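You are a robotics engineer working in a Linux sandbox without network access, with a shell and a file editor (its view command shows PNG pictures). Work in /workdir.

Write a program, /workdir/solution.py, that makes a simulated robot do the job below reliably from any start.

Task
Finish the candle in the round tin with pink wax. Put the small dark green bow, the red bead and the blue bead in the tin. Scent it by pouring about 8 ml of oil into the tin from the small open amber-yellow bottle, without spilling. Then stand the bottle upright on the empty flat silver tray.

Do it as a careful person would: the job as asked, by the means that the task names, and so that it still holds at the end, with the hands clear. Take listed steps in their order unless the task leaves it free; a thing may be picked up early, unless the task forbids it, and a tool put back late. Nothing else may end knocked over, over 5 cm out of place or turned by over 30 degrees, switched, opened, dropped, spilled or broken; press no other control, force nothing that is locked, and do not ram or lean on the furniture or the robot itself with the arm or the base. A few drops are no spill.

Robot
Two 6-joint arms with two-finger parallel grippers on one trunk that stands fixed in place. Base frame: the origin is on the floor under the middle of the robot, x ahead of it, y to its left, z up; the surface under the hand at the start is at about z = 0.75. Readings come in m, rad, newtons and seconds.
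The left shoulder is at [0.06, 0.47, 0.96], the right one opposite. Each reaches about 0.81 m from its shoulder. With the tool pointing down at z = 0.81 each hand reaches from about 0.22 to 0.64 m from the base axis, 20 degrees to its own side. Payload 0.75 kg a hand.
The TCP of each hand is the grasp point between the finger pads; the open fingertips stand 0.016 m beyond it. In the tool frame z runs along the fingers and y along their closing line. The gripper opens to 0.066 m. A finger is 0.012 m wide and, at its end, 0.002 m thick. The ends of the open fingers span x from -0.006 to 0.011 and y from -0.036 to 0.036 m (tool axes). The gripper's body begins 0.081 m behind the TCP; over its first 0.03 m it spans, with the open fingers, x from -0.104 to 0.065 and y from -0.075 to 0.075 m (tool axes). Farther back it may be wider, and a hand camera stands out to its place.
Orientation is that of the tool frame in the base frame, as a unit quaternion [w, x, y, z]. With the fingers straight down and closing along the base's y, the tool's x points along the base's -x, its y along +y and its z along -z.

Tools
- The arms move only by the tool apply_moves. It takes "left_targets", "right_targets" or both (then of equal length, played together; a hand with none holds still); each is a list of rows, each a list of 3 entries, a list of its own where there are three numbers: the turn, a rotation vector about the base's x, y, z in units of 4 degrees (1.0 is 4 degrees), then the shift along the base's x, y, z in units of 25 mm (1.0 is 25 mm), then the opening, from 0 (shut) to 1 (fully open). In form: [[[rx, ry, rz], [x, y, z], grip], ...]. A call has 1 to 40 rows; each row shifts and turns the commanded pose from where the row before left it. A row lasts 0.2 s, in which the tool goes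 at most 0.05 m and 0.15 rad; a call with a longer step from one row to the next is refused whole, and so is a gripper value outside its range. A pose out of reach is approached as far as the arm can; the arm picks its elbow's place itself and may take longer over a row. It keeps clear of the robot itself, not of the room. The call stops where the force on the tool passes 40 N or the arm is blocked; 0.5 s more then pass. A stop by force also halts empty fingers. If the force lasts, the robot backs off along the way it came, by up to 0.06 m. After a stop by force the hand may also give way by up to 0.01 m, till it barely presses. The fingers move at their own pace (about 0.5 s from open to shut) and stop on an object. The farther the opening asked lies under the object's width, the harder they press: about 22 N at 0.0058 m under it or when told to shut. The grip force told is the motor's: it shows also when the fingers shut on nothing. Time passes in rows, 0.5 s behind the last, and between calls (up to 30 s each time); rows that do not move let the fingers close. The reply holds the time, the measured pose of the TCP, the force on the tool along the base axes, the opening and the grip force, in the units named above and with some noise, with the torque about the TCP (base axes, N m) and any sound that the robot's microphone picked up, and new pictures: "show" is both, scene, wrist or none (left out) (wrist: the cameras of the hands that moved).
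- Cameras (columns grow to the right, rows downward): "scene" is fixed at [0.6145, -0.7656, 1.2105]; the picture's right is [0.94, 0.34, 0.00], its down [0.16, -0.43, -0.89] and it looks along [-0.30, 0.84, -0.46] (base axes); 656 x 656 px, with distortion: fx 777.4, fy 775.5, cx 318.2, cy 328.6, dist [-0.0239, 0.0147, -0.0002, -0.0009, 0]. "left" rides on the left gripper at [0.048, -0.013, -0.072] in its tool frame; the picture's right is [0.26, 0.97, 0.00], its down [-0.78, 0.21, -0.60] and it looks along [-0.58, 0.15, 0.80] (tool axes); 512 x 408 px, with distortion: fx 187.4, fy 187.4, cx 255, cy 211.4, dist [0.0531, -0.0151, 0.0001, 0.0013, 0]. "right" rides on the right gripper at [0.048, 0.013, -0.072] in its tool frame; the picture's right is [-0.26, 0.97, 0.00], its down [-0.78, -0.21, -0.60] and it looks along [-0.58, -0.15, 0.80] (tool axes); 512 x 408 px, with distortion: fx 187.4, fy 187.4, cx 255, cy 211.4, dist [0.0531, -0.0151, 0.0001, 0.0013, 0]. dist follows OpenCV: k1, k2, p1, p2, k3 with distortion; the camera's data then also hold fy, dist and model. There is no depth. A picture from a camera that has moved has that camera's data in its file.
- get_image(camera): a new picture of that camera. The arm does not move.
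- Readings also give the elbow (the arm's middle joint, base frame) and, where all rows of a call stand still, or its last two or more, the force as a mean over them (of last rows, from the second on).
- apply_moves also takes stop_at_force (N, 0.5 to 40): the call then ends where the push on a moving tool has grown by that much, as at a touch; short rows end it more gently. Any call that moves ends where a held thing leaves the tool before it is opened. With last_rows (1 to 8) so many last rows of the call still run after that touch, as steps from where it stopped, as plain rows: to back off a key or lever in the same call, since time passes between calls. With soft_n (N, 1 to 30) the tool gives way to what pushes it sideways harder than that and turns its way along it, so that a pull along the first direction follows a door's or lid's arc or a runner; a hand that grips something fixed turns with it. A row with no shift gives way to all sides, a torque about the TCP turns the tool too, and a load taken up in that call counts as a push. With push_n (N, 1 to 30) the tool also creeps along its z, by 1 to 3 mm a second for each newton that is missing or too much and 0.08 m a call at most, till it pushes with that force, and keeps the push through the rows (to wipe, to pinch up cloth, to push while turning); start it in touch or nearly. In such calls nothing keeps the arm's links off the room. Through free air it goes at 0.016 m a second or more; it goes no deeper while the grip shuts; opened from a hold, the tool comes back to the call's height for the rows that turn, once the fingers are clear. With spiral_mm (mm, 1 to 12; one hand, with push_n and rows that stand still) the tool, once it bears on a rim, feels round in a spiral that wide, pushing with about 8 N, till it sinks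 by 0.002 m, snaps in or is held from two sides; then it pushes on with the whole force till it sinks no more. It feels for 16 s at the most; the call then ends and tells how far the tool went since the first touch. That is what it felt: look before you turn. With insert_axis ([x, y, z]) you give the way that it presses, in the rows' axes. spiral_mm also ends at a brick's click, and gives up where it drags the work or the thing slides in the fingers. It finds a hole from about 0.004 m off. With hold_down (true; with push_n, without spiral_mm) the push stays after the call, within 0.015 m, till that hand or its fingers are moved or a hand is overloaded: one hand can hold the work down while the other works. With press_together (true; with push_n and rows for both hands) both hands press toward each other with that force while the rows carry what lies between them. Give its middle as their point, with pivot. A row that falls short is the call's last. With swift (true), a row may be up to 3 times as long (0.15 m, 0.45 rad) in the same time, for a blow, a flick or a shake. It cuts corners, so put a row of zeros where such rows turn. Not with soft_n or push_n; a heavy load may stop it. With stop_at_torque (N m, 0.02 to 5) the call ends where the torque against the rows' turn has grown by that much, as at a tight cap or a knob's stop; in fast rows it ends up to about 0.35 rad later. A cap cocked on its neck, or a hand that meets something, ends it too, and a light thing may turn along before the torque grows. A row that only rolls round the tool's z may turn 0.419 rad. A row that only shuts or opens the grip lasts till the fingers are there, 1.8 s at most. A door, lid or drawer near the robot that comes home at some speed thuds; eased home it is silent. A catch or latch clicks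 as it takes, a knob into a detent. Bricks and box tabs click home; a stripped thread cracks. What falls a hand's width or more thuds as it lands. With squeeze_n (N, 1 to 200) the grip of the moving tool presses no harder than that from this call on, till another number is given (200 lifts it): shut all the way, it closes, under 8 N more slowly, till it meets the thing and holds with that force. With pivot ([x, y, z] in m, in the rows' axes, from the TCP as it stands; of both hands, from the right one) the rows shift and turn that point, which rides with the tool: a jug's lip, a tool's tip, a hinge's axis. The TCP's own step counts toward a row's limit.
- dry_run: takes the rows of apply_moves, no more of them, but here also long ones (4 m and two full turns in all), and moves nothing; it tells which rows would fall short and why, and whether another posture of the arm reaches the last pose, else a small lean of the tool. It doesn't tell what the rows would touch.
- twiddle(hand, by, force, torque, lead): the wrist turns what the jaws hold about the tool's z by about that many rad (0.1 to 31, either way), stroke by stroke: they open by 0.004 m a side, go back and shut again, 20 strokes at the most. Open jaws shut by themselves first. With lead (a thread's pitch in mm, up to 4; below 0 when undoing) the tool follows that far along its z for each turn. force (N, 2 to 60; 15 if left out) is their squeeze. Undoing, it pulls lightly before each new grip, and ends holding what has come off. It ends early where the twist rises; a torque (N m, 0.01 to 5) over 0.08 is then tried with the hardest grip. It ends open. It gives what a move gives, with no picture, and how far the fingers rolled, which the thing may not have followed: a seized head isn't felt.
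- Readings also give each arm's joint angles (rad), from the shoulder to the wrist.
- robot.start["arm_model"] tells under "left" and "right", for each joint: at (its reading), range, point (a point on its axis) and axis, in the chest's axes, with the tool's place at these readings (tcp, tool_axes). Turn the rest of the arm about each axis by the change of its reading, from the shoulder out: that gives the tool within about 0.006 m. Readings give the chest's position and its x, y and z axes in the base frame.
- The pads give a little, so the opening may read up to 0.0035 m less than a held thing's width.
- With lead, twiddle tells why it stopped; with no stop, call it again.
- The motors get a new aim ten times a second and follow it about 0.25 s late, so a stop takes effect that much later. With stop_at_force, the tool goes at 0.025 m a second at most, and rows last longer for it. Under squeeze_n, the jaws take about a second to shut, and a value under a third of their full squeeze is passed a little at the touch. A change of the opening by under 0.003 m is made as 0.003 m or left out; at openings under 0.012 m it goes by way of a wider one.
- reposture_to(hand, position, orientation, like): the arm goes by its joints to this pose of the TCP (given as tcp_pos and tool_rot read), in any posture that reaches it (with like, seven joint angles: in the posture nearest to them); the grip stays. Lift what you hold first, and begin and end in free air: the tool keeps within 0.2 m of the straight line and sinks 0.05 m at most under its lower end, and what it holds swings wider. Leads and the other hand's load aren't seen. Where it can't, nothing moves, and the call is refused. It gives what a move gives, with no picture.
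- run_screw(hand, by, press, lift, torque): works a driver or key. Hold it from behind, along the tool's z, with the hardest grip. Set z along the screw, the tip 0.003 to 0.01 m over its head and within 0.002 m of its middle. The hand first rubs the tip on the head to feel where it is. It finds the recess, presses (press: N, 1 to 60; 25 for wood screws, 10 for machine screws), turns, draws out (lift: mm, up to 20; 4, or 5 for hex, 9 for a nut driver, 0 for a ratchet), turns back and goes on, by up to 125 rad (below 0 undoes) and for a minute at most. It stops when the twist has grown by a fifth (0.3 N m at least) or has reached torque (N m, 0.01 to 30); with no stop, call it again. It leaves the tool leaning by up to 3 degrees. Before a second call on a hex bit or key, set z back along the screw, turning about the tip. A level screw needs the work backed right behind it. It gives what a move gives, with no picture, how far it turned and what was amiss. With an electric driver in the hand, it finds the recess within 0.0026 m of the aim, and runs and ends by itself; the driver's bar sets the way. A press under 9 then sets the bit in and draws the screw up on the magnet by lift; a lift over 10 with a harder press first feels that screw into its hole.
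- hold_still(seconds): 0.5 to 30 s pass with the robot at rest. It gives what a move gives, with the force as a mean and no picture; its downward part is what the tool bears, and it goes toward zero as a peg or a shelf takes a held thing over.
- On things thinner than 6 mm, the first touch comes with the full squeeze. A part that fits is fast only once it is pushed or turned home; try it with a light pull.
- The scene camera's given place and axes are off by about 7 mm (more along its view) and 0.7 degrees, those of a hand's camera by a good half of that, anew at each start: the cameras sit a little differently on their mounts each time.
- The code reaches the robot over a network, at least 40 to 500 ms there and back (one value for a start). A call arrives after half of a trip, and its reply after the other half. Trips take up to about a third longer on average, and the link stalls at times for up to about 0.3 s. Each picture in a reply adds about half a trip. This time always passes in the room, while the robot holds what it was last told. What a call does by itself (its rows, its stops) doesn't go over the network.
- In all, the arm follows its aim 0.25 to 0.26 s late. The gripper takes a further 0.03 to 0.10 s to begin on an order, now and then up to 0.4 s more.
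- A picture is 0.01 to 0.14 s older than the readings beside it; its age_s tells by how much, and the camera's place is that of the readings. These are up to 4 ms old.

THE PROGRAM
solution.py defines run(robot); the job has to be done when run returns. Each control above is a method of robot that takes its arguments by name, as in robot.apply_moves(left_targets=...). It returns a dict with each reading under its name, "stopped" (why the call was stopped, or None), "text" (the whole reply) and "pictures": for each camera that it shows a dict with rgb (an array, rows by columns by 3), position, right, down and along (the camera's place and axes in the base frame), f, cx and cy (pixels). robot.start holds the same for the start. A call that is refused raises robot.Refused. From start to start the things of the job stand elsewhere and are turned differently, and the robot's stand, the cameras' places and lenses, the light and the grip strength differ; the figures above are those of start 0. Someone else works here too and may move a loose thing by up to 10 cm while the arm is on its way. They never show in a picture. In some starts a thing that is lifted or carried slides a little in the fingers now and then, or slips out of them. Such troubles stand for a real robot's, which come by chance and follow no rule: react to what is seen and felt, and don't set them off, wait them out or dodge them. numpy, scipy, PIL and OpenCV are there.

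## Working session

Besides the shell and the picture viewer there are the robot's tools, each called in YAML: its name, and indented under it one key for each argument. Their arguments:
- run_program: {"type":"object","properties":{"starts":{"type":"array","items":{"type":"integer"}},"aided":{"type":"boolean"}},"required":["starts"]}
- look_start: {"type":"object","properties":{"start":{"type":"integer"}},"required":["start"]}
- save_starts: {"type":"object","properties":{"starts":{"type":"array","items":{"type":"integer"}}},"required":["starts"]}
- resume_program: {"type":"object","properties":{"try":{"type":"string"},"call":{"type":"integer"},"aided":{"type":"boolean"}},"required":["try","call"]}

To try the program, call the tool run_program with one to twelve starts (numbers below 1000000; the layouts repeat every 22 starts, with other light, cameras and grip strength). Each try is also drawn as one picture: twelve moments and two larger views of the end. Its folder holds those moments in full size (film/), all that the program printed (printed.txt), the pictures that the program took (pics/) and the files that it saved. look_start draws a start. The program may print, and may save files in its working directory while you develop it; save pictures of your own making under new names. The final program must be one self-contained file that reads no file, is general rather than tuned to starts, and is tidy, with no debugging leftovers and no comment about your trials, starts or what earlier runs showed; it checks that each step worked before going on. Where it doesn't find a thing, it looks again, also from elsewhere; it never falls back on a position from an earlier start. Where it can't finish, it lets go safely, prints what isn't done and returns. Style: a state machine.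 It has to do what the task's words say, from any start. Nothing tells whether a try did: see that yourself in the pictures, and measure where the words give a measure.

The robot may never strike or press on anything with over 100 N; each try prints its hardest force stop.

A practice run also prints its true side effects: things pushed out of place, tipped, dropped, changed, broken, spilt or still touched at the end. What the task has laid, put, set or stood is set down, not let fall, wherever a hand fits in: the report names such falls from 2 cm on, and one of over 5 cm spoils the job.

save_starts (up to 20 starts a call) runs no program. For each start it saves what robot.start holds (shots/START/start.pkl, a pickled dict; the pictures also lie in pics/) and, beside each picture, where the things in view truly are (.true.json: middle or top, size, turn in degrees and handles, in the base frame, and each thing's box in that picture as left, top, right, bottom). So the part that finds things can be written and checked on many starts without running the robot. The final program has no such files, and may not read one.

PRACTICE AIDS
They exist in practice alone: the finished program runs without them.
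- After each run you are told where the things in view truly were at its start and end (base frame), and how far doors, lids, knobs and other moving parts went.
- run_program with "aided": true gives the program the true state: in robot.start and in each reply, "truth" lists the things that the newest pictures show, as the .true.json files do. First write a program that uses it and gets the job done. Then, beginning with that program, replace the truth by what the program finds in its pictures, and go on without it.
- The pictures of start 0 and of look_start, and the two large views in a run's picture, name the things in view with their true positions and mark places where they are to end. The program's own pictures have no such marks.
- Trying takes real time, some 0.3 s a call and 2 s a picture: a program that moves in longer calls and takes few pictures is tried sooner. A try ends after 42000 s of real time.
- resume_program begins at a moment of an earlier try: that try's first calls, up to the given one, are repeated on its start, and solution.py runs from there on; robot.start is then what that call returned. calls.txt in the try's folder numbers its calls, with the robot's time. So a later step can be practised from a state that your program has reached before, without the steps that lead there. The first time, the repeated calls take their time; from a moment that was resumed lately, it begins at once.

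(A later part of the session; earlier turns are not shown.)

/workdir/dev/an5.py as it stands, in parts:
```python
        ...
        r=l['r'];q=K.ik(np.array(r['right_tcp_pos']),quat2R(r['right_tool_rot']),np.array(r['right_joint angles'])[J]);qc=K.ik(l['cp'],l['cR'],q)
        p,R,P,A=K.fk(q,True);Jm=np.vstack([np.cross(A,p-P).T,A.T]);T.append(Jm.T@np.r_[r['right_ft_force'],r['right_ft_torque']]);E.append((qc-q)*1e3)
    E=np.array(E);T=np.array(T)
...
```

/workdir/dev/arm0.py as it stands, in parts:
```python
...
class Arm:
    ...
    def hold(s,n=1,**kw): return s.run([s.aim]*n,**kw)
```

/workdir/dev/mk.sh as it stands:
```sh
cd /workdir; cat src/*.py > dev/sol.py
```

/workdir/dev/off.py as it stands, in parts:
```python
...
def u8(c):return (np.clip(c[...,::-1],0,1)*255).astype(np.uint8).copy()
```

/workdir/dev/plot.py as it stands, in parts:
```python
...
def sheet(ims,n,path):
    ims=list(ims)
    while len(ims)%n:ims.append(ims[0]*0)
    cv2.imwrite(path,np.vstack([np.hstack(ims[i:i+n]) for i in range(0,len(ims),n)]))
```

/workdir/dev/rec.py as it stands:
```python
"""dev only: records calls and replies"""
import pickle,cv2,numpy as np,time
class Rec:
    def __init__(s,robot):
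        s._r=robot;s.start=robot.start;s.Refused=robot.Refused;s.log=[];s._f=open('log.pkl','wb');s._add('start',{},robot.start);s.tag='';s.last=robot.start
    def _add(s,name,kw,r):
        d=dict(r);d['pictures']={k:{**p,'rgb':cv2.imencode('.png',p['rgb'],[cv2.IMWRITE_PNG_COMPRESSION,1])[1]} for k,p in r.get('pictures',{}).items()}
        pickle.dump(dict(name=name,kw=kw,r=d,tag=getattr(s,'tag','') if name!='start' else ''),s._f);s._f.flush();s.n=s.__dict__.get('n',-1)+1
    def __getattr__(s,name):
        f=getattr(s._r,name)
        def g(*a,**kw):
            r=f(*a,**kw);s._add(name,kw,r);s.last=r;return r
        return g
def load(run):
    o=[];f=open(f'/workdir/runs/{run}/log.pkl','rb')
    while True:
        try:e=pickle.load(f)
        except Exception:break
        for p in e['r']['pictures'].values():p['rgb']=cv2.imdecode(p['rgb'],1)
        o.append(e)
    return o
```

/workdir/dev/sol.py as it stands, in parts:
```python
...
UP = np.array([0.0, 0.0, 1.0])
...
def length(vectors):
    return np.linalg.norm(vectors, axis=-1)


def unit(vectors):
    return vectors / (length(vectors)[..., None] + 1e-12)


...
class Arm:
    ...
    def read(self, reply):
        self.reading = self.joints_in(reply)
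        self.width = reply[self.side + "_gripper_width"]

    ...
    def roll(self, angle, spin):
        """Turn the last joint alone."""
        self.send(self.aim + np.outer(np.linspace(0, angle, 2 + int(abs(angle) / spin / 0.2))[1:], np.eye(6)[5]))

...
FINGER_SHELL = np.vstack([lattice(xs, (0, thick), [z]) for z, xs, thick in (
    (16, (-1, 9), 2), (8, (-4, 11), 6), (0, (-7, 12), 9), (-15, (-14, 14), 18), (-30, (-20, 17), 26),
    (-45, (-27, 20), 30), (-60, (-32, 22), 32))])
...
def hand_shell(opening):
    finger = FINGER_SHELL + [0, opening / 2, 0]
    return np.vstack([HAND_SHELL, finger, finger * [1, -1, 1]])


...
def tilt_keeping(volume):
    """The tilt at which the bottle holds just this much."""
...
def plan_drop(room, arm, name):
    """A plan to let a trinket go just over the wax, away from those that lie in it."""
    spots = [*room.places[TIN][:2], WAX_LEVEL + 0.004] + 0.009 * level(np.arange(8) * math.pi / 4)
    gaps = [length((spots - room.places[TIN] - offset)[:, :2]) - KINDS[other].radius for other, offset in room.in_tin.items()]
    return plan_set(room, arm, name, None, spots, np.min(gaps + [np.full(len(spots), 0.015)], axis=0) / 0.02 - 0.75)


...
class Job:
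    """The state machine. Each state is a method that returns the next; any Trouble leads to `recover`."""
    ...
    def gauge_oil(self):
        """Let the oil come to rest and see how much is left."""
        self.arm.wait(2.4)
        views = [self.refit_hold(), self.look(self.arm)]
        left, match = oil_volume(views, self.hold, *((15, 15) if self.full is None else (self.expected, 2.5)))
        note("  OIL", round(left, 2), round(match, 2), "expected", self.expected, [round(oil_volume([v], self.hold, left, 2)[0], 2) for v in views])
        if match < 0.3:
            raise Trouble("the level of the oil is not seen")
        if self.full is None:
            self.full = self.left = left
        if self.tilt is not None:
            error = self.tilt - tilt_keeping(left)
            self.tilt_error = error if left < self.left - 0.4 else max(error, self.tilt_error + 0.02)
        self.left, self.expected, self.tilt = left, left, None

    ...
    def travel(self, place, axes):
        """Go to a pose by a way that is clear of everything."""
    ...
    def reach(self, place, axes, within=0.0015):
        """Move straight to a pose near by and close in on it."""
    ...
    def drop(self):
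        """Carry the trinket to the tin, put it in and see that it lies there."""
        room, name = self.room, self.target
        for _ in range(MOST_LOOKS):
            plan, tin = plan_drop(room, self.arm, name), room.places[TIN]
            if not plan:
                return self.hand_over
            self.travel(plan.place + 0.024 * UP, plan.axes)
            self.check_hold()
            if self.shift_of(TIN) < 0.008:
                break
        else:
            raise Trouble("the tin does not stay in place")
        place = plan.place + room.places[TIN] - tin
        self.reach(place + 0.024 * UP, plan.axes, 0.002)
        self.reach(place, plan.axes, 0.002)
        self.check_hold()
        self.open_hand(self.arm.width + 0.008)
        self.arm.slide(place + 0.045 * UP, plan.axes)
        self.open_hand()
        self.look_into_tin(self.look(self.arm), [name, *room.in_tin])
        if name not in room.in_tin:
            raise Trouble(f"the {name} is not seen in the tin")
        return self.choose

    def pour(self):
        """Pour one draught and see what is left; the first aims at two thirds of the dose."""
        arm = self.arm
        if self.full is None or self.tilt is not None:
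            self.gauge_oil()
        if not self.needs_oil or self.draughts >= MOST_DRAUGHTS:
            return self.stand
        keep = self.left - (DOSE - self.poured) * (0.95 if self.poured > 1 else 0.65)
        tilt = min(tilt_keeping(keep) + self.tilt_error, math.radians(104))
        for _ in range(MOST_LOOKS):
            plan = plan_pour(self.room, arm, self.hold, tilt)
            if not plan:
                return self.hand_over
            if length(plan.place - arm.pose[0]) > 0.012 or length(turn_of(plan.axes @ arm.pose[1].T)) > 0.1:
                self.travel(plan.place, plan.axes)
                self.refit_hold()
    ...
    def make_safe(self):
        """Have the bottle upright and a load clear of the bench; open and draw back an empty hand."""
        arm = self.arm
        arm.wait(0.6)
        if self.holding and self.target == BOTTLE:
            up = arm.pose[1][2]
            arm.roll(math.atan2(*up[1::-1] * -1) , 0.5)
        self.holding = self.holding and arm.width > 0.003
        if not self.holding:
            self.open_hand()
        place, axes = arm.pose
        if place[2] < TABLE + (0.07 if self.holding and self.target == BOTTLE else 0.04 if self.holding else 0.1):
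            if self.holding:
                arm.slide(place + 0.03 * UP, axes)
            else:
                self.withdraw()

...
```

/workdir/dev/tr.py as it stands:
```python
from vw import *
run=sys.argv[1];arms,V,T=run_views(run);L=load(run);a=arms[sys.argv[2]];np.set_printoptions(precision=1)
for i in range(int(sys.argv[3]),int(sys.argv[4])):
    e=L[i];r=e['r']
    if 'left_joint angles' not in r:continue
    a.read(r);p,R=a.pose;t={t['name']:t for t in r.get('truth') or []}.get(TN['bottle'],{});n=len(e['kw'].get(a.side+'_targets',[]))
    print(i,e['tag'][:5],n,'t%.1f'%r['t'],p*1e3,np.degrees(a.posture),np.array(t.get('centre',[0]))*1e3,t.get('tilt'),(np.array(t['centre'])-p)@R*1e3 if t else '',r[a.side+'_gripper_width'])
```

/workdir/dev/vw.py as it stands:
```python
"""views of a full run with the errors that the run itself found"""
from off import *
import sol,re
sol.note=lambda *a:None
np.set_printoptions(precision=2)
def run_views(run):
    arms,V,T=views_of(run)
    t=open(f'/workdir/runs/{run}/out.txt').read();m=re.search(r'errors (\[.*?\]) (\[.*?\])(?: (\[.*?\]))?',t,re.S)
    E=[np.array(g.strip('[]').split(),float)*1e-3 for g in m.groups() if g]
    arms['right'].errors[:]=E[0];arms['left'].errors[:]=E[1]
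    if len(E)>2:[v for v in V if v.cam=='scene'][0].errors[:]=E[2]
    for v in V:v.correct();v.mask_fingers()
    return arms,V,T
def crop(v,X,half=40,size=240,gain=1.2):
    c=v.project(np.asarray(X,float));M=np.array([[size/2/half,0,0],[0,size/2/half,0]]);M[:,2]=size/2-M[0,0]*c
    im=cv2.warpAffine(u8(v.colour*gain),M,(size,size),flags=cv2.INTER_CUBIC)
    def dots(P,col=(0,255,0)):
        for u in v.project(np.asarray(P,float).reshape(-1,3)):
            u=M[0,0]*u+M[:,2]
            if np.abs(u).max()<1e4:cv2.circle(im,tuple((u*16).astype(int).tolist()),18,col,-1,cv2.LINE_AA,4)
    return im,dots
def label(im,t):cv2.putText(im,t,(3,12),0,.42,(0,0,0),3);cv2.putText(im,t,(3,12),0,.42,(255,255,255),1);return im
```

```bash
cd /workdir/dev; python3 tr.py 012_start45 right 49 62; python3 tr.py 012_start45 right 105 116; python3 - <<'E'
from vw import *
from plot import *
run='012_start45';arms,V,T=run_views(run);L=load(run)
print([ (i,v.cam) for i,v in enumerate(V)][-50:] if 0 else '', vars(V[0]).keys())
E
cat off.py plot.py
```

```text
49 nip:g 4 t101.0 [ 312.7 -224.1  797.4] [ 44.3  18.8 120.1   0.3  40.7 -30.9] [479.  -1. 783.] 0 [-258.5 -102.6   16.8] 0.0118
51 drop: 12 t104.8 [ 439.9 -112.   804. ] [ 37.5  37.6  86.4  22.   46.3 -65.7] [479.  -1. 783.] 0 [-98.1 -38.1  56.7] 0.0118
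53 drop: 1 t105.9 [ 439.9 -110.4  806.9] [ 37.8  37.6  85.6  21.1  47.3 -64.4] [479.  -1. 783.] 0 [-96.2 -37.9  58. ] 0.0118
54 drop: 1 t106.8 [ 440.4 -107.6  808.8] [ 37.8  37.3  86.   22.2  46.3 -66. ] [479.  -1. 783.] 0 [-91.3 -38.2  61. ] 0.0118
55 drop: 2 t107.9 [ 438.1 -110.   789.5] [ 37.8  38.8  87.6  23.3  43.2 -68.3] [479.  -1. 783.] 0 [-99.8 -41.5  43.9] 0.0118
56 drop: 1 t108.8 [ 441.6 -107.8  787.7] [ 37.8  39.4  86.7  23.2  43.1 -68.3] [479.  -1. 783.] 0 [-98.1 -38.   41.9] 0.0118
57 drop: 1 t109.6 [ 438.7 -110.1  782.3] [ 37.8  39.6  87.7  23.6  42.2 -68.4] [479.  -1. 783.] 0 [-102.6  -40.2   37.4] 0.0118
58 drop: 1 t110.5 [ 439.6 -109.5  785.9] [ 37.8  39.4  87.   23.1  43.2 -67.7] [479.  -1. 783.] 0 [-101.   -39.3   40. ] 0.0118
59 drop: 4 t112.0 [ 438.9 -108.8  785.9] [ 37.9  39.4  87.   23.1  43.2 -67.7] [479.  -1. 783.] 0 [-100.2  -40.2   39.7] 0.0198
60 drop: 4 t113.5 [ 440.8 -107.5  827.4] [ 37.9  35.4  85.3  20.9  48.6 -64.4] [479.  -1. 783.] 0 [-85.1 -37.8  78.1] 0.0198
61 drop: 4 t115.1 [ 442.3 -107.7  829.7] [ 37.8  35.3  85.   20.8  48.9 -64. ] [479.  -1. 783.] 0 [-84.6 -35.6  80.5] 0.0378
106 drop: 21 t170.3 [ 433.8 -121.7  811.8] [43.5 40.6 76.2 -1.1 62.6 43.9] [479.  -1. 783.] 0 [-44.8 120.8  29. ] 0.0122
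108 drop: 1 t171.6 [ 430.8 -123.6  807.6] [43.1 41.1 76.3  0.3 63.1 42.5] [479.  -1. 783.] 0 [-49.4 122.3  24. ] 0.0122
109 drop: 1 t172.5 [ 432.1 -122.3  808. ] [43.1 41.3 75.8  0.3 63.3 42.5] [479.  -1. 783.] 0 [-48.  121.   24.6] 0.0122
110 drop: 3 t173.8 [ 432.6 -123.8  783.4] [43.2 43.6 76.7 -0.5 60.  43.9] [479.  -1. 783.] 0 [-45.4 123.1  -0.6] 0.0122
111 drop: 1 t174.7 [ 432.2 -123.   781.9] [43.3 43.7 76.7 -0.4 59.8 43.9] [479.  -1. 783.] 0 [-45.8 122.3  -1.9] 0.0122
112 drop: 1 t175.6 [ 430.1 -120.1  782.9] [43.7 43.7 76.5 -0.4 60.1 44.1] [479.  -1. 783.] 0 [-48.4 119.3  -1. ] 0.0122
113 drop: 4 t177.0 [ 429.6 -119.6  782.9] [43.8 43.7 76.5 -0.5 60.1 44.1] [479.  -1. 783.] 0 [-49.2 118.7  -1.1] 0.0202
114 drop: 4 t178.5 [ 429.7 -117.8  825.5] [43.7 39.7 75.1  0.2 65.2 43.3] [479.  -1. 783.] 0 [-49.9 116.5  42.8] 0.0202
115 drop: 4 t180.2 [ 430.1 -118.5  826.5] [43.7 39.6 75.1 -0.  65.3 43.3] [479.  -1. 783.] 0 [-49.6 117.1  43.7] 0.0381
 dict_keys(['colour', 'yellow', 'focal', 'reach', 'centre', 'lens', 'told_place', 'told_axes', 'arm', 'errors', 'tool', 'place', 'axes', 'free', 'cam', 'i', 'tag', 'truth'])
import sys;sys.path.insert(0,'/workdir/dev')
from sol import *
from rec import load
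from tab import truth
from plot import sheet
import glob,os,pickle,time
np.set_printoptions(precision=1,suppress=True,linewidth=190)
TN={BOW:'green resin bow',RED_BEAD:'red glass bead',BLUE_BEAD:'blue glass bead',TIN:'candle tin',CAP:'yellow fragrance oil bottle cap',PALE_BEAD:'white glass bead','bottle':'yellow fragrance oil bottle','tray':'cooling tray'}
class Fake:
    def __init__(s,start):s.start=start
def views_of(run,upto=None):
    L=load(run);rb=Fake(L[0]['r']);arms={s:Arm(rb,s) for s in('left','right')};G={k:white_balance(p['rgb']) for k,p in rb.start['pictures'].items()};se=np.zeros(6);V=[]
    for i,e in enumerate(L[:upto]):
        r=e['r']
        if 'left_joint angles' in r:
            for a in arms.values():a.read(r)
        for k,p in r['pictures'].items():
            v=View(p,G[k],arms[k].errors if k in arms else se,arms.get(k));v.cam=k;v.i=i;v.tag=e['tag'];v.truth=r.get('truth');V.append(v)
    s=int(run.split('start')[1]);T=truth(s%22);T={k:np.array(T[n]['centre']) for k,n in TN.items() if n in T}
    return arms,V,T
RUNS=[os.path.basename(r) for r in sorted(glob.glob('/workdir/runs/00[78]*'))]
def calib(arms,V):calibrate(list(arms.values()),V)
def cached(run):
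    arms,V,T=views_of(run);C=pickle.load(open('/workdir/dev/cal.pkl','rb'))[run]
    arms['left'].errors[:]=C[0];arms['right'].errors[:]=C[1];[v for v in V if v.cam=='scene'][0].errors[:]=C[2]
    for v in V:v.correct();v.mask_fingers()
    P={n:np.median([s.place for s in agreed([s for v in V for s in sightings(v,n) if s.on_wood>.6 and s.place[0]<.7],.005)[0]],0) for n in(RED_BEAD,CAP,TIN)}
    d=np.mean([P[n]-T[n] for n in P],0)*[1,1,0];T={k:t+d for k,t in T.items()};T['off']=T[CAP]*[1,1,0]-[.36,-.04,0]
    return arms,V,T
def u8(c):return (np.clip(c[...,::-1],0,1)*255).astype(np.uint8).copy()
import cv2,numpy as np
def panel(series,w=260,h=220,title='',line=False):
    im=np.full((h,w,3),255,np.uint8)
    X=np.concatenate([np.asarray(s[0],float) for s in series]);Y=np.concatenate([np.asarray(s[1],float) for s in series])
    x0,x1,y0,y1=np.nanmin(X),np.nanmax(X)+1e-9,np.nanmin(Y),np.nanmax(Y)+1e-9
    f=lambda x,y:(int(10+(x-x0)/(x1-x0)*(w-20)),int(h-20-(y-y0)/(y1-y0)*(h-40)))
    if x0<0<x1:cv2.line(im,f(0,y0),f(0,y1),(200,)*3)
    if y0<0<y1:cv2.line(im,f(x0,0),f(x1,0),(200,)*3)
    cols=[(200,0,0),(0,0,220),(0,150,0),(200,0,200),(0,150,200),(0,0,0),(200,150,0)]
    for k,(x,y) in enumerate(series):
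        pr=None
        for i,(a,b) in enumerate(zip(x,y)):
            if np.isnan(a+b):continue
            c=cols[k%7] if len(series)>1 else tuple(int(v) for v in cv2.applyColorMap(np.uint8([[255*i/len(x)]]),cv2.COLORMAP_JET)[0,0])
            line or cv2.circle(im,f(a,b),2,c,-1)
            if line and pr:cv2.line(im,pr,f(a,b),c)
            pr=f(a,b)
    cv2.putText(im,f'{title} y[{y0:.3g},{y1:.3g}]',(4,12),0,.4,(0,0,0));cv2.putText(im,f'x[{x0:.3g},{x1:.3g}]',(4,h-4),0,.4,(0,0,0));cv2.rectangle(im,(0,0),(w-1,h-1),(0,0,0))
    return im
def sheet(ims,n,path):
    ims=list(ims)
    while len(ims)%n:ims.append(ims[0]*0)
    cv2.imwrite(path,np.vstack([np.hstack(ims[i:i+n]) for i in range(0,len(ims),n)]))
```

```bash
cd /workdir/dev; python3 - <<'E'
from vw import *
run='012_start45';arms,V,T=run_views(run);L=load(run)
ims=[]
for v in V:
    if v.i in (52,62,80,86,107,116) and v.cam=='right':
        t={t['name']:t for t in v.truth}['candle tin']
        ims.append(label(u8(v.colour),f'{v.i} {t["centre"]}'))
sheet(ims,3,'/workdir/viz/a.png')
for i in range(50,64):
    t={t['name']:t for t in L[i]['r'].get('truth') or []}
    print(i,L[i]['name'],t.get('candle tin'),t.get('green resin bow',{}).get('centre'))
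E
```

```text
50 get_image {'name': 'candle tin', 'centre': [0.439, -0.115, 0.763], 'size': [0.058, 0.056, 0.026], 'yaw': -49.0, 'tilt': 0, 'foot_top_z': [0.75, 0.776]} [0.31, -0.227, 0.783]
51 apply_moves {'name': 'candle tin', 'centre': [0.439, -0.115, 0.763], 'size': [0.058, 0.056, 0.026], 'yaw': -49.0, 'tilt': 0, 'foot_top_z': [0.75, 0.776]} [0.438, -0.109, 0.788]
52 get_image {'name': 'candle tin', 'centre': [0.439, -0.115, 0.763], 'size': [0.058, 0.056, 0.026], 'yaw': -49.0, 'tilt': 0, 'foot_top_z': [0.75, 0.776]} [0.439, -0.109, 0.788]
53 apply_moves {'name': 'candle tin', 'centre': [0.439, -0.115, 0.763], 'size': [0.058, 0.056, 0.026], 'yaw': -49.0, 'tilt': 0, 'foot_top_z': [0.75, 0.776]} [0.437, -0.108, 0.79]
54 apply_moves {'name': 'candle tin', 'centre': [0.439, -0.115, 0.763], 'size': [0.058, 0.056, 0.026], 'yaw': -49.0, 'tilt': 0, 'foot_top_z': [0.75, 0.776]} [0.438, -0.105, 0.792]
55 apply_moves {'name': 'candle tin', 'centre': [0.439, -0.115, 0.763], 'size': [0.058, 0.056, 0.026], 'yaw': -49.0, 'tilt': 0, 'foot_top_z': [0.75, 0.776]} [0.436, -0.107, 0.773]
56 apply_moves {'name': 'candle tin', 'centre': [0.439, -0.115, 0.763], 'size': [0.058, 0.056, 0.026], 'yaw': -49.0, 'tilt': 0, 'foot_top_z': [0.75, 0.776]} [0.439, -0.105, 0.771]
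57 apply_moves {'name': 'candle tin', 'centre': [0.439, -0.116, 0.763], 'size': [0.058, 0.056, 0.026], 'yaw': -48.0, 'tilt': 0, 'foot_top_z': [0.75, 0.776]} [0.436, -0.107, 0.766]
58 apply_moves {'name': 'candle tin', 'centre': [0.436, -0.119, 0.763], 'size': [0.058, 0.056, 0.026], 'yaw': -78.0, 'tilt': 0, 'foot_top_z': [0.75, 0.776]} [0.437, -0.106, 0.769]
59 apply_moves {'name': 'candle tin', 'centre': [0.437, -0.118, 0.763], 'size': [0.058, 0.056, 0.026], 'yaw': -78.0, 'tilt': 0, 'foot_top_z': [0.75, 0.776]} [0.437, -0.107, 0.759]
60 apply_moves {'name': 'candle tin', 'centre': [0.437, -0.118, 0.763], 'size': [0.058, 0.056, 0.026], 'yaw': -78.0, 'tilt': 0, 'foot_top_z': [0.75, 0.776]} [0.437, -0.107, 0.759]
61 apply_moves {'name': 'candle tin', 'centre': [0.437, -0.118, 0.763], 'size': [0.058, 0.056, 0.026], 'yaw': -78.0, 'tilt': 0, 'foot_top_z': [0.75, 0.776]} [0.437, -0.107, 0.759]
62 get_image {'name': 'candle tin', 'centre': [0.437, -0.118, 0.763], 'size': [0.058, 0.056, 0.026], 'yaw': -78.0, 'tilt': 0, 'foot_top_z': [0.75, 0.776]} [0.437, -0.107, 0.759]
63 get_image {'name': 'candle tin', 'centre': [0.437, -0.118, 0.763], 'size': [0.058, 0.056, 0.026], 'yaw': -78.0, 'tilt': 0, 'foot_top_z': [0.75, 0.776]} [0.437, -0.107, 0.759]
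```

View /workdir/viz/a.png

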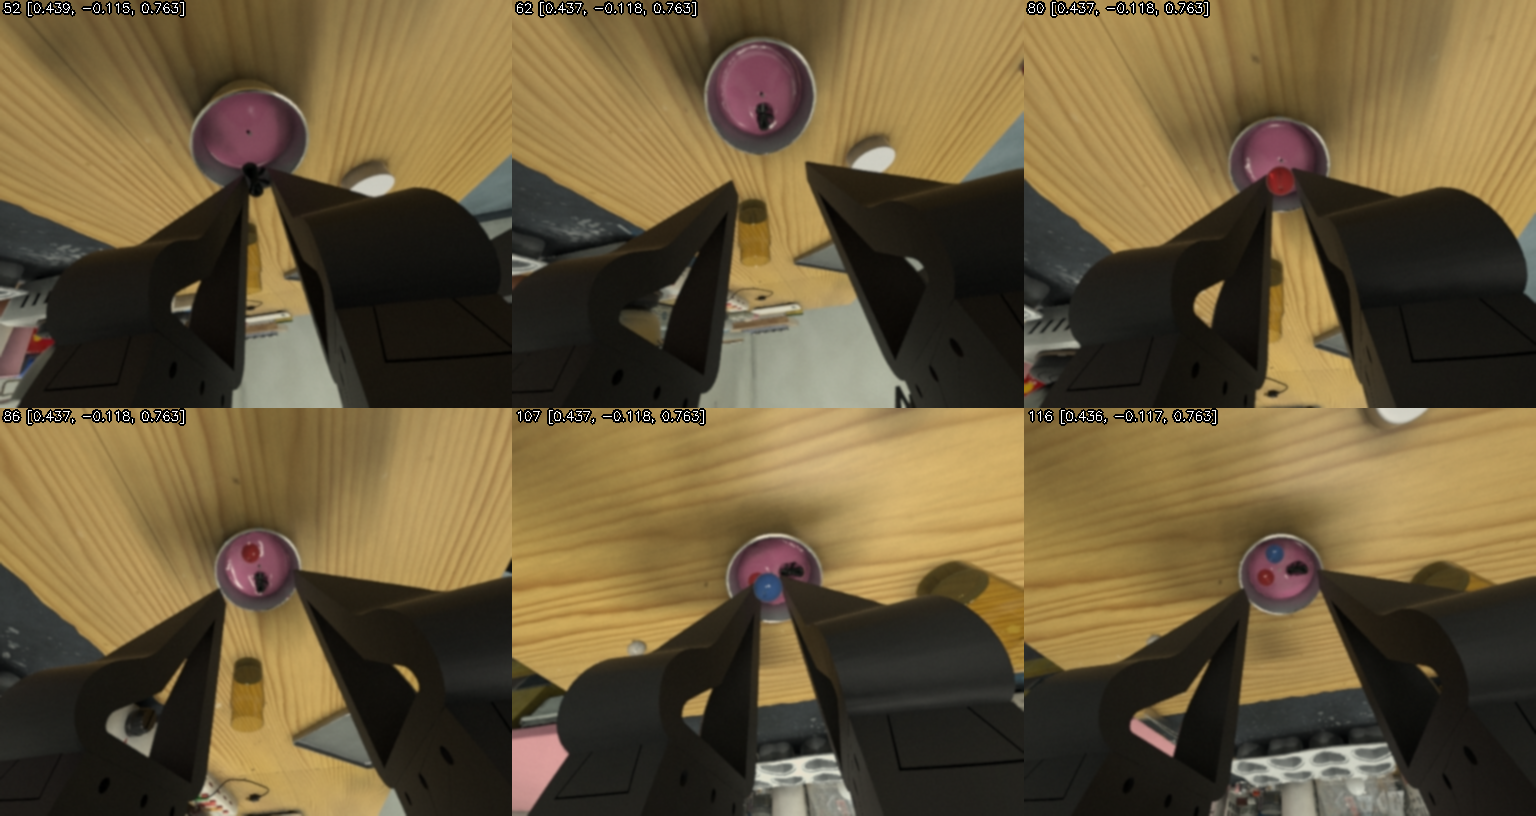

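```bash
cd /workdir/dev; python3 - <<'E'
from vw import *
run='012_start45';arms,V,T=run_views(run);L=load(run)
ims=[]
for v in V:
    if v.i in (36,52,62,80,86,116,137,138,139,140,141,150,151):
        t={t['name']:t for t in v.truth}['candle tin']
        X=np.array(t['centre'])+[0,-.003,0]
        half=.04*v.focal[0]/length(X-v.place)
        im,d=crop(v,X,half,380,1.1)
        ims.append(label(im,f'{v.i} {v.cam}'))
sheet(ims[:8],4,'/workdir/viz/a.png')
E
```

```text
(no output)
```

View /workdir/viz/a.png

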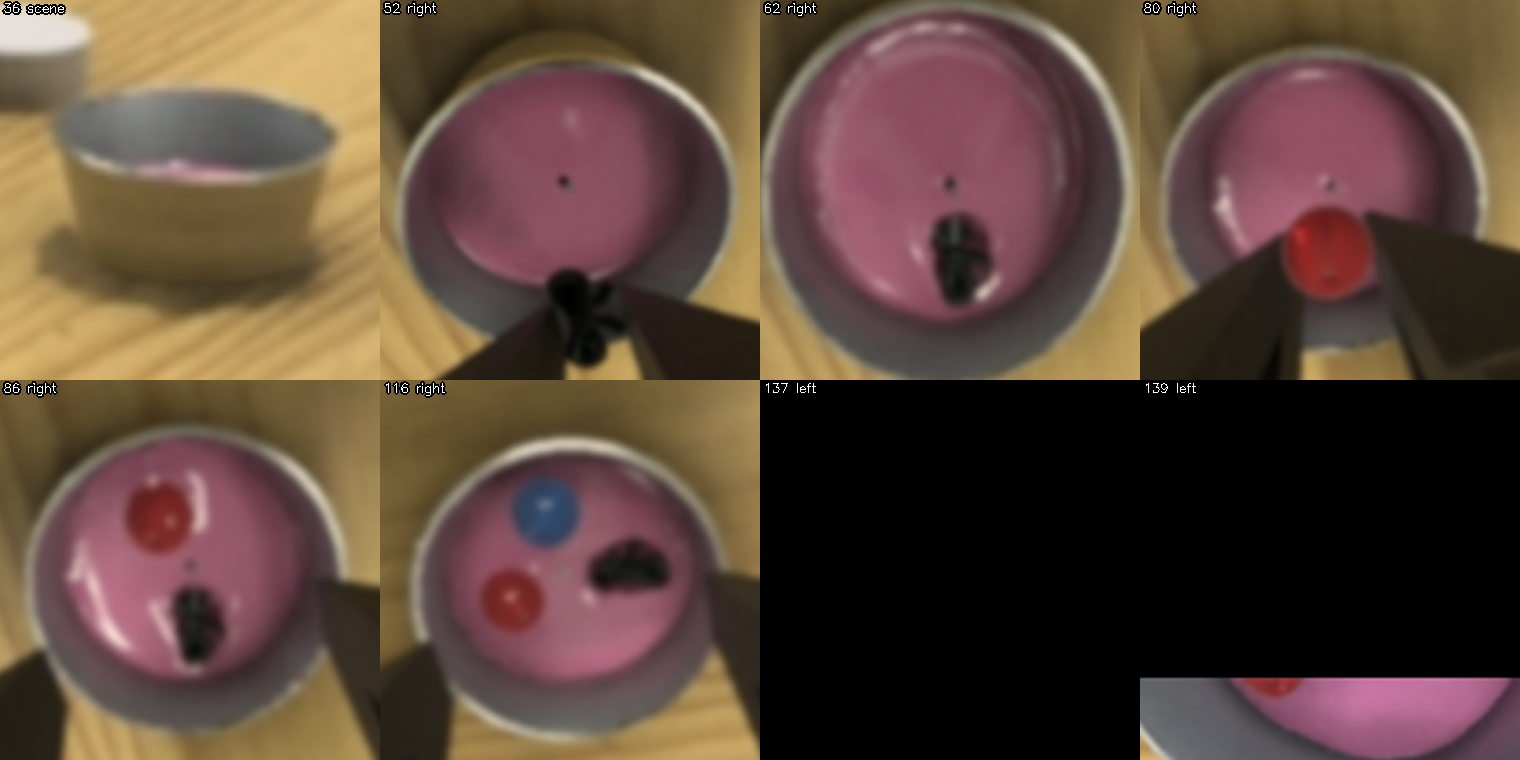

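```bash
cd /workdir/dev; python3 - <<'E'
from vw import *
run='012_start45';arms,V,T=run_views(run);L=load(run);a=arms['right']
for i in list(range(53,61))+list(range(109,115)):
    r=L[i]['r'];a.read(r);p,R=a.pose
    t={t['name']:t for t in r['truth']};tin=np.array(t['candle tin']['centre'])+[.0005,-.003,0]
    S=p+hand_shell(a.width)@R.T
    f=np.vstack([np.linspace(A,B,12) for A,B in zip(FINGER_SHELL[:-4],FINGER_SHELL[4:])])+[0,a.width/2,0];f=np.vstack([f,f*[1,-1,1]]);S=p+f@R.T
    m=S[:,2]<.777
    o=t['green resin bow' if i<100 else 'blue glass bead']
    print(i,r['right_ft_force'],'tipz %.1f'%(S[:,2].min()*1e3),'maxr',m.any() and (length((S[m]-tin)[:,:2]).max()*1e3).round(1),'lean %.0f'%np.degrees(np.arccos(-R[2,2])),o['centre'],o['size'],o['tilt'],t['candle tin']['yaw'],t['candle tin']['tilt'],r['text'][-120:].replace('\n',' ') if 'sound' in r['text'] else '')
E
```

```text
53 [-1.8, -2.5, -9.0] tipz 788.7 maxr False lean 19 [0.437, -0.108, 0.79] [0.02, 0.012, 0.005] 19 -49.0 0 
54 [16.5, 13.1, -6.2] tipz 790.6 maxr False lean 20 [0.438, -0.105, 0.792] [0.02, 0.012, 0.005] 20 -49.0 0 
55 [-1.1, -1.1, 4.7] tipz 771.3 maxr 17.5 lean 20 [0.436, -0.107, 0.773] [0.02, 0.012, 0.005] 20 -49.0 0 
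56 [-13.6, -11.0, 4.7] tipz 769.5 maxr 20.4 lean 20 [0.439, -0.105, 0.771] [0.02, 0.012, 0.005] 20 -49.0 0 
57 [13.2, 10.7, -5.4] tipz 764.1 maxr 20.1 lean 20 [0.436, -0.107, 0.766] [0.02, 0.012, 0.005] 20 -48.0 0 
58 [-2.8, -3.1, -6.7] tipz 767.8 maxr 23.3 lean 20 [0.437, -0.106, 0.769] [0.02, 0.012, 0.005] 20 -78.0 0 
59 [2.2, 1.4, -7.4] tipz 767.7 maxr 24.5 lean 20 [0.437, -0.107, 0.759] [0.02, 0.012, 0.005] 15 -78.0 0 
60 [-1.2, -0.2, -9.1] tipz 809.2 maxr False lean 20 [0.437, -0.107, 0.759] [0.02, 0.012, 0.005] 15 -78.0 0 
109 [-15.5, -13.9, 2.7] tipz 792.0 maxr False lean 0 [0.423, -0.12, 0.797] [0.014, 0.013, 0.013] 25 -78.0 0 
110 [3.3, 2.0, 5.7] tipz 767.3 maxr 22.3 lean 1 [0.424, -0.121, 0.772] [0.014, 0.013, 0.013] 24 -78.0 0 
111 [-11.1, -12.1, 5.4] tipz 765.8 maxr 22.5 lean 0 [0.423, -0.12, 0.77] [0.014, 0.013, 0.013] 24 -78.0 0 
112 [-4.4, -4.6, -5.8] tipz 766.8 maxr 23.2 lean 0 [0.421, -0.118, 0.771] [0.014, 0.013, 0.013] 24 -78.0 0 
113 [7.9, 7.7, -5.0] tipz 766.8 maxr 25.0 lean 1 [0.422, -0.118, 0.761] [0.014, 0.013, 0.013] 38 -79.0 0 
114 [-2.5, -0.3, -9.3] tipz 809.5 maxr False lean 0 [0.422, -0.118, 0.761] [0.014, 0.013, 0.013] 38 -79.0 0 
```

```bash
cd /workdir; python3 - <<'E'
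import re
def sub(f,a,b):
    s=open(f).read();assert s.count(a)==1,(f,a,s.count(a));open(f,'w').write(s.replace(a,b))
sub('src/i_plan.py','WAX_LEVEL + 0.004] + 0.009 *','WAX_LEVEL + 0.008] + 0.009 *')
sub('src/j_job.py','''            error = self.tilt - tilt_keeping(left)
            self.tilt_error = error if left < self.left - 0.4 else max(error, self.tilt_error + 0.02)
''','''            self.tilt_error = self.tilt - tilt_keeping(left)
''')
sub('src/j_job.py','(0.95 if self.poured > 1 else 0.65)','(0.95 if self.poured > 1 else 0.5)')
sub('src/j_job.py','the first aims at two thirds of the dose','the first aims at half of the dose')
sub('src/j_job.py','''            self.travel(plan.place + 0.024 * UP, plan.axes)''','''            self.travel(plan.place + 0.02 * UP, plan.axes)''')
sub('src/j_job.py','''        self.reach(place + 0.024 * UP, plan.axes, 0.002)
        self.reach(place, plan.axes, 0.002)
''','''        self.reach(place + 0.02 * UP, plan.axes, 0.002)
        self.reach(place, plan.axes, 0.003)
''')
sub('src/j_job.py','arm.roll(math.atan2(*up[1::-1] * -1) , 0.5)','arm.roll(math.atan2(up[1], up[0]), 0.5)') if 0 else None
E
cat > dev/sub.py <<'E'
def sub(f,a,b):
    f='/workdir/src/'+f;s=open(f).read();assert s.count(a)==1,(f,a,s.count(a));open(f,'w').write(s.replace(a,b))
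E
cat > dev/wrapper.py <<'E'
import sys
sys.path.insert(0,'/workdir/dev')
import sol, numpy as np, time
from rec import Rec
np.set_printoptions(precision=2,suppress=True,linewidth=200)
def run(robot):
    robot=Rec(robot);f=open('out.txt','w',buffering=1);t0=time.process_time()
    def note(*a):
        if a[0]=='==':robot.tag=a[1]+':'+str(a[2])
        print(*a,*(['call',robot.n,'cpu %.0f'%(time.process_time()-t0)] if a[0]=='==' else []),file=f)
        if a[0]=='  POUR' and robot.start.get('truth'):
            t={t['name']:t for t in robot.get_image(camera='scene')['truth']}
            b,n=t.get('yellow fragrance oil bottle'),t.get('candle tin')
            if b and n:
                arm=job.arm;p,R=arm.pose;ax=R@job.hold.axis;h=sol.unit(ax*[1,1,0]);c=np.array(b['centre'])
                lip=c+ax*sol.BOTTLE_HEIGHT/2-[0,0,sol.NECK_RADIUS];d=lip-n['centre']
                print('  TRUE tilt',b['tilt'],'lip onward %.1f aside %.1f over rim %.1f'%(d@h*1e3,np.cross(h,d)[2]*1e3,(lip[2]-.776)*1e3),file=f)
    sol.note=note
    job=sol.Job(robot);job.run()
E
cp dev/wrapper.py solution.py; sh dev/mk.sh
cat > dev/brief.py <<'E'
import sys,glob,re
for d in sorted(glob.glob('/workdir/runs/%s_*'%sys.argv[1]),key=lambda d:int(d.split('start')[1])):
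    print('---',d.split('/')[-1],'layout',int(d.split('start')[1])%22)
    L=open(d+'/out.txt').read().split('\n')
    print(' '.join(l.split()[1][:4]+(l.split()[-5][0].upper() if l.split()[1]=='approach' else '') for l in L if l.startswith('==')))
    for l in L:
        if re.match(r'TROUBLE|  TRUE',l):print(l[:200])
        elif l.startswith('  OIL'):print(l.split('expected')[0],end='')
        elif l.startswith('  POUR'):print(l.split('lip')[0],end='')
    print()
E
```

```text
(no output)
```

run_program:
  starts: [46,47,48,49,50,51]
  aided: true

```text
start 46: the program ran to its end; ended at 269 s after 166 calls; force stops 0; side effects: none; picture: runs/013_start46/film.png
truly, at the start (base frame, m): green resin bow middle [0.415, -0.301, 0.752], turned 45.0 degrees; candle tin middle [0.548, -0.047, 0.763], turned 115.0 degrees; red glass bead middle [0.336, -0.193, 0.757], turned 175.0 degrees; blue glass bead middle [0.415, -0.23, 0.757], turned -61.0 degrees; yellow fragrance oil bottle middle [0.482, 0.035, 0.783], turned 92.0 degrees; cooling tray middle [0.411, 0.208, 0.756], turned 174.0 degrees; yellow fragrance oil bottle cap middle [0.36, -0.04, 0.757], turned -90.0 degrees; white glass bead middle [0.48, -0.26, 0.757], turned -90.0 degrees; hot plate dial middle [0.625, 0.029, 0.778], turned to 0.0 degrees (shut 0.0, open 243.0); steel stirring spoon middle [0.678, 0.061, 0.858], turned 28.0 degrees; steel melting pot middle [0.669, 0.079, 0.85], turned -97.0 degrees; tweezers leaf middle [0.655, -0.349, 0.755], turned to -0.0 degrees (shut 6.0, open 0.0); steel tweezers middle [0.668, -0.358, 0.754], turned 1.0 degrees; hot plate middle [0.71, 0.066, 0.785], turned -91.0 degrees
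truly, at the end (base frame, m): candle tin middle [0.544, -0.038, 0.763], turned 121.0 degrees; red glass bead middle [0.539, -0.048, 0.761], turned 135.0 degrees; blue glass bead middle [0.53, -0.038, 0.761], turned -53.0 degrees; yellow fragrance oil bottle middle [0.411, 0.212, 0.787], turned 135.0 degrees; cooling tray middle [0.411, 0.208, 0.756], turned 174.0 degrees; white glass bead middle [0.48, -0.26, 0.757], turned -90.0 degrees; glue gun plug middle [0.613, 0.533, 0.757], turned -70.0 degrees; green socket button middle [0.685, 0.404, 0.781], slid to -0.0 (shut 0.0, open 0.003); glue gun cord middle [0.676, 0.423, 0.763]
truly, parts that move: hot plate dial turns from 0 (shut) to 243 (open) degrees: 0 at the start, 0 to 0 on the way, 0 at the end; tweezers leaf turns from 6 (shut) to 0 (open) degrees: -0 at the start, -0 to -0 on the way, -0 at the end; blue socket button slides from 0 (shut) to 3 (open) mm: -0 at the start, -0 to -0 on the way, -0 at the end; yellow socket button slides from 0 (shut) to 3 (open) mm: -0 at the start, -0 to -0 on the way, -0 at the end; green socket button slides from 0 (shut) to 3 (open) mm: -0 at the start, -0 to -0 on the way, -0 at the end; red socket button slides from 0 (shut) to 3 (open) mm: -0 at the start, -0 to -0 on the way, -0 at the end
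8.0 ml of 8 ml of oil are poured

start 47: the program ran to its end; ended at 306 s after 177 calls; force stops 0; side effects: none; picture: runs/013_start47/film.png
truly, at the start (base frame, m): green resin bow middle [0.568, -0.156, 0.752], turned 160.0 degrees; candle tin middle [0.452, -0.055, 0.763], turned 167.0 degrees; red glass bead middle [0.285, -0.091, 0.757], turned 46.0 degrees; blue glass bead middle [0.606, -0.232, 0.757], turned 146.0 degrees; yellow fragrance oil bottle middle [0.569, 0.026, 0.783], turned -3.0 degrees; cooling tray middle [0.408, 0.227, 0.756], turned 154.0 degrees; yellow fragrance oil bottle cap middle [0.36, -0.04, 0.757], turned -90.0 degrees; white glass bead middle [0.48, -0.26, 0.757], turned -90.0 degrees; hot plate dial middle [0.625, 0.029, 0.778], turned to 0.0 degrees (shut 0.0, open 243.0)
truly, at the end (base frame, m): green resin bow middle [0.463, -0.056, 0.759], turned 164.0 degrees; candle tin middle [0.452, -0.056, 0.763], turned 170.0 degrees; red glass bead middle [0.444, -0.061, 0.761], turned 24.0 degrees; blue glass bead middle [0.449, -0.042, 0.761], turned -170.0 degrees; yellow fragrance oil bottle middle [0.376, 0.171, 0.787], turned 3.0 degrees; cooling tray middle [0.408, 0.227, 0.756], turned 154.0 degrees; white glass bead middle [0.48, -0.26, 0.757], turned -90.0 degrees; steel tweezers middle [0.668, -0.358, 0.754], turned 1.0 degrees; tweezers leaf middle [0.655, -0.35, 0.755], turned to -0.0 degrees (shut 6.0, open 0.0)
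truly, parts that move: hot plate dial turns from 0 (shut) to 243 (open) degrees: 0 at the start, 0 to 0 on the way, 0 at the end; tweezers leaf turns from 6 (shut) to 0 (open) degrees: -0 at the start, -0 to -0 on the way, -0 at the end; blue socket button slides from 0 (shut) to 3 (open) mm: -0 at the start, -0 to -0 on the way, -0 at the end; yellow socket button slides from 0 (shut) to 3 (open) mm: -0 at the start, -0 to -0 on the way, -0 at the end; green socket button slides from 0 (shut) to 3 (open) mm: -0 at the start, -0 to -0 on the way, -0 at the end
7.9 ml of 8 ml of oil are poured

start 48: the program ran to its end; ended at 265 s after 171 calls; force stops 0; side effects: none; picture: runs/013_start48/film.png
truly, at the start (base frame, m): green resin bow middle [0.447, -0.082, 0.752], turned 16.0 degrees; candle tin middle [0.546, -0.047, 0.763], turned 22.0 degrees; red glass bead middle [0.305, -0.153, 0.757], turned -64.0 degrees; blue glass bead middle [0.455, -0.299, 0.757], turned -159.0 degrees; yellow fragrance oil bottle middle [0.568, 0.037, 0.783], turned 78.0 degrees; cooling tray middle [0.298, 0.219, 0.756], turned 6.0 degrees; yellow fragrance oil bottle cap middle [0.36, -0.04, 0.757], turned -90.0 degrees; white glass bead middle [0.48, -0.26, 0.757], turned -90.0 degrees; hot plate dial middle [0.625, 0.029, 0.778], turned to 0.0 degrees (shut 0.0, open 243.0); steel stirring spoon middle [0.678, 0.061, 0.858], turned 28.0 degrees; steel melting pot middle [0.669, 0.079, 0.85], turned -97.0 degrees; hot plate middle [0.71, 0.066, 0.785], turned -91.0 degrees
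truly, at the end (base frame, m): green resin bow middle [0.547, -0.038, 0.756], turned 6.0 degrees; candle tin middle [0.547, -0.05, 0.763], turned 25.0 degrees; red glass bead middle [0.545, -0.06, 0.76], turned 150.0 degrees; blue glass bead middle [0.558, -0.059, 0.761], turned -145.0 degrees; yellow fragrance oil bottle middle [0.299, 0.173, 0.787], turned 135.0 degrees; cooling tray middle [0.298, 0.219, 0.756], turned 6.0 degrees; white glass bead middle [0.48, -0.26, 0.757], turned -90.0 degrees; steel tweezers middle [0.668, -0.358, 0.754], turned 1.0 degrees; tweezers leaf middle [0.655, -0.35, 0.755], turned to -0.0 degrees (shut 6.0, open 0.0)
truly, parts that move: hot plate dial turns from 0 (shut) to 243 (open) degrees: 0 at the start, 0 to 0 on the way, 0 at the end; tweezers leaf turns from 6 (shut) to 0 (open) degrees: -0 at the start, -0 to -0 on the way, -0 at the end; blue socket button slides from 0 (shut) to 3 (open) mm: -0 at the start, -0 to -0 on the way, -0 at the end; yellow socket button slides from 0 (shut) to 3 (open) mm: -0 at the start, -0 to -0 on the way, -0 at the end; green socket button slides from 0 (shut) to 3 (open) mm: -0 at the start, -0 to -0 on the way, -0 at the end; red socket button slides from 0 (shut) to 3 (open) mm: -0 at the start, -0 to -0 on the way, -0 at the end; pink table drawer slides from 0 (shut) to 210 (open) mm: 0 at the start, 0 to 0 on the way, 0 at the end
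8.6 ml of 8 ml of oil are poured

start 49: the program ran to its end; ended at 269 s after 167 calls; force stops 0; side effects: none; picture: runs/013_start49/film.png
truly, at the start (base frame, m): green resin bow middle [0.361, -0.268, 0.752], turned 87.0 degrees; candle tin middle [0.556, -0.106, 0.763], turned -174.0 degrees; red glass bead middle [0.356, -0.132, 0.757], turned 132.0 degrees; blue glass bead middle [0.493, -0.222, 0.757], turned 57.0 degrees; yellow fragrance oil bottle middle [0.572, -0.011, 0.783], turned 4.0 degrees; cooling tray middle [0.349, 0.225, 0.756], turned -46.0 degrees; yellow fragrance oil bottle cap middle [0.36, -0.09, 0.757], turned -90.0 degrees; white glass bead middle [0.48, -0.31, 0.757], turned -90.0 degrees; tweezers leaf middle [0.655, -0.399, 0.755], turned to -0.0 degrees (shut 6.0, open 0.0); steel tweezers middle [0.668, -0.408, 0.754], turned 1.0 degrees; hot plate dial middle [0.625, -0.021, 0.778], turned to 0.0 degrees (shut 0.0, open 243.0)
truly, at the end (base frame, m): green resin bow middle [0.565, -0.098, 0.762], turned 10.0 degrees; candle tin middle [0.556, -0.106, 0.763], turned -170.0 degrees; red glass bead middle [0.544, -0.114, 0.761], turned 83.0 degrees; blue glass bead middle [0.548, -0.099, 0.761], turned 35.0 degrees; yellow fragrance oil bottle middle [0.3, 0.178, 0.787], turned 24.0 degrees; cooling tray middle [0.349, 0.224, 0.756], turned -45.0 degrees; white glass bead middle [0.48, -0.31, 0.757], turned -90.0 degrees; steel tweezers middle [0.668, -0.408, 0.754], turned 1.0 degrees; yellow fragrance oil bottle cap middle [0.36, -0.09, 0.757], turned -90.0 degrees; tweezers leaf middle [0.655, -0.399, 0.755], turned to -0.0 degrees (shut 6.0, open 0.0)
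truly, parts that move: tweezers leaf turns from 6 (shut) to 0 (open) degrees: -0 at the start, -0 to -0 on the way, -0 at the end; hot plate dial turns from 0 (shut) to 243 (open) degrees: 0 at the start, 0 to 0 on the way, 0 at the end; blue socket button slides from 0 (shut) to 3 (open) mm: -0 at the start, -0 to -0 on the way, -0 at the end; yellow socket button slides from 0 (shut) to 3 (open) mm: -0 at the start, -0 to -0 on the way, -0 at the end; green socket button slides from 0 (shut) to 3 (open) mm: -0 at the start, -0 to -0 on the way, -0 at the end; red socket button slides from 0 (shut) to 3 (open) mm: -0 at the start, -0 to -0 on the way, -0 at the end
8.1 ml of 8 ml of oil are poured

start 50: the program ran to its end; ended at 283 s after 170 calls; force stops 0; side effects: none; picture: runs/013_start50/film.png
truly, at the start (base frame, m): green resin bow middle [0.411, -0.176, 0.752], turned -172.0 degrees; candle tin middle [0.365, -0.1, 0.763], turned -33.0 degrees; red glass bead middle [0.254, -0.218, 0.757], turned -68.0 degrees; blue glass bead middle [0.525, -0.046, 0.757], turned -84.0 degrees; yellow fragrance oil bottle middle [0.383, 0.077, 0.783], turned -18.0 degrees; cooling tray middle [0.358, 0.286, 0.756], turned -3.0 degrees; yellow fragrance oil bottle cap middle [0.31, 0.01, 0.757], turned -90.0 degrees; white glass bead middle [0.43, -0.21, 0.757], turned -90.0 degrees; hot plate dial middle [0.575, 0.079, 0.778], turned to 0.0 degrees (shut 0.0, open 243.0); steel stirring spoon middle [0.628, 0.111, 0.858], turned 28.0 degrees; steel melting pot middle [0.619, 0.129, 0.85], turned -97.0 degrees
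truly, at the end (base frame, m): candle tin middle [0.368, -0.098, 0.763], turned -34.0 degrees; red glass bead middle [0.353, -0.099, 0.761], turned -73.0 degrees; blue glass bead middle [0.369, -0.112, 0.761], turned -52.0 degrees; yellow fragrance oil bottle middle [0.361, 0.29, 0.787], turned 64.0 degrees; cooling tray middle [0.358, 0.286, 0.756], turned -3.0 degrees; white glass bead middle [0.43, -0.21, 0.757], turned -90.0 degrees; glue gun plug middle [0.563, 0.582, 0.757], turned -70.0 degrees; green socket button middle [0.635, 0.454, 0.781], slid to -0.0 (shut 0.0, open 0.003); glue gun cord middle [0.626, 0.473, 0.763]; blue socket button middle [0.626, 0.342, 0.781], slid to -0.0 (shut 0.0, open 0.003); red socket button middle [0.64, 0.511, 0.781], slid to -0.0 (shut 0.0, open 0.003); orange socket button middle [0.644, 0.567, 0.781], slid to -0.0 (shut 0.0, open 0.003); power strip middle [0.654, 0.458, 0.765], turned -95.0 degrees; hot plate plug middle [0.662, 0.32, 0.791], turned -95.0 degrees
truly, parts that move: hot plate dial turns from 0 (shut) to 243 (open) degrees: 0 at the start, 0 to 0 on the way, 0 at the end; tweezers leaf turns from 6 (shut) to 0 (open) degrees: -0 at the start, -0 to -0 on the way, -0 at the end; blue socket button slides from 0 (shut) to 3 (open) mm: -0 at the start, -0 to -0 on the way, -0 at the end; yellow socket button slides from 0 (shut) to 3 (open) mm: -0 at the start, -0 to -0 on the way, -0 at the end; green socket button slides from 0 (shut) to 3 (open) mm: -0 at the start, -0 to -0 on the way, -0 at the end; pink table drawer slides from 0 (shut) to 210 (open) mm: 0 at the start, 0 to 0 on the way, 0 at the end; red socket button slides from 0 (shut) to 3 (open) mm: -0 at the start, -0 to -0 on the way, -0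 at the end; orange socket button slides from 0 (shut) to 3 (open) mm: -0 at the start, -0 to -0 on the way, -0 at the end
9.7 ml of 8 ml of oil are poured

start 51: the program ran to its end; ended at 470 s after 287 calls; force stops 0; side effects: none; picture: runs/013_start51/film.png
truly, at the start (base frame, m): green resin bow middle [0.323, -0.055, 0.752], turned 102.0 degrees; candle tin middle [0.554, -0.046, 0.763], turned 68.0 degrees; red glass bead middle [0.411, -0.157, 0.757], turned -43.0 degrees; blue glass bead middle [0.445, 0.011, 0.757], turned 65.0 degrees; yellow fragrance oil bottle middle [0.525, 0.106, 0.783], turned 127.0 degrees; cooling tray middle [0.474, 0.25, 0.756], turned -70.0 degrees; yellow fragrance oil bottle cap middle [0.36, 0.01, 0.757], turned -90.0 degrees; white glass bead middle [0.48, -0.21, 0.757], turned -90.0 degrees; hot plate dial middle [0.625, 0.079, 0.778], turned to 0.0 degrees (shut 0.0, open 243.0); tweezers leaf middle [0.655, -0.3, 0.755], turned to -0.0 degrees (shut 6.0, open 0.0); steel tweezers middle [0.668, -0.308, 0.754], turned 1.0 degrees; steel stirring spoon middle [0.678, 0.111, 0.858], turned 28.0 degrees
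truly, at the end (base frame, m): candle tin middle [0.554, -0.049, 0.763], turned 68.0 degrees; red glass bead middle [0.54, -0.049, 0.761], turned -26.0 degrees; blue glass bead middle [0.558, -0.063, 0.761], turned 52.0 degrees; yellow fragrance oil bottle middle [0.48, 0.249, 0.787], turned 153.0 degrees; cooling tray middle [0.474, 0.25, 0.756], turned -70.0 degrees; white glass bead middle [0.48, -0.21, 0.757], turned -90.0 degrees; glue gun plug middle [0.613, 0.582, 0.757], turned -70.0 degrees; green socket button middle [0.685, 0.454, 0.781], slid to -0.0 (shut 0.0, open 0.003); glue gun cord middle [0.676, 0.473, 0.763]
truly, parts that move: hot plate dial turns from 0 (shut) to 243 (open) degrees: 0 at the start, 0 to 0 on the way, 0 at the end; tweezers leaf turns from 6 (shut) to 0 (open) degrees: -0 at the start, -0 to -0 on the way, -0 at the end; blue socket button slides from 0 (shut) to 3 (open) mm: -0 at the start, -0 to -0 on the way, -0 at the end; yellow socket button slides from 0 (shut) to 3 (open) mm: -0 at the start, -0 to -0 on the way, -0 at the end; green socket button slides from 0 (shut) to 3 (open) mm: -0 at the start, -0 to -0 on the way, -0 at the end; red socket button slides from 0 (shut) to 3 (open) mm: -0 at the start, -0 to -0 on the way, -0 at the end; orange socket button slides from 0 (shut) to 3 (open) mm: -0 at the start, -0 to -0 on the way, -0 at the end
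pour: the level of the oil is not seen
pour: the level of the oil is not seen
9.8 ml of 8 ml of oil are poured
```

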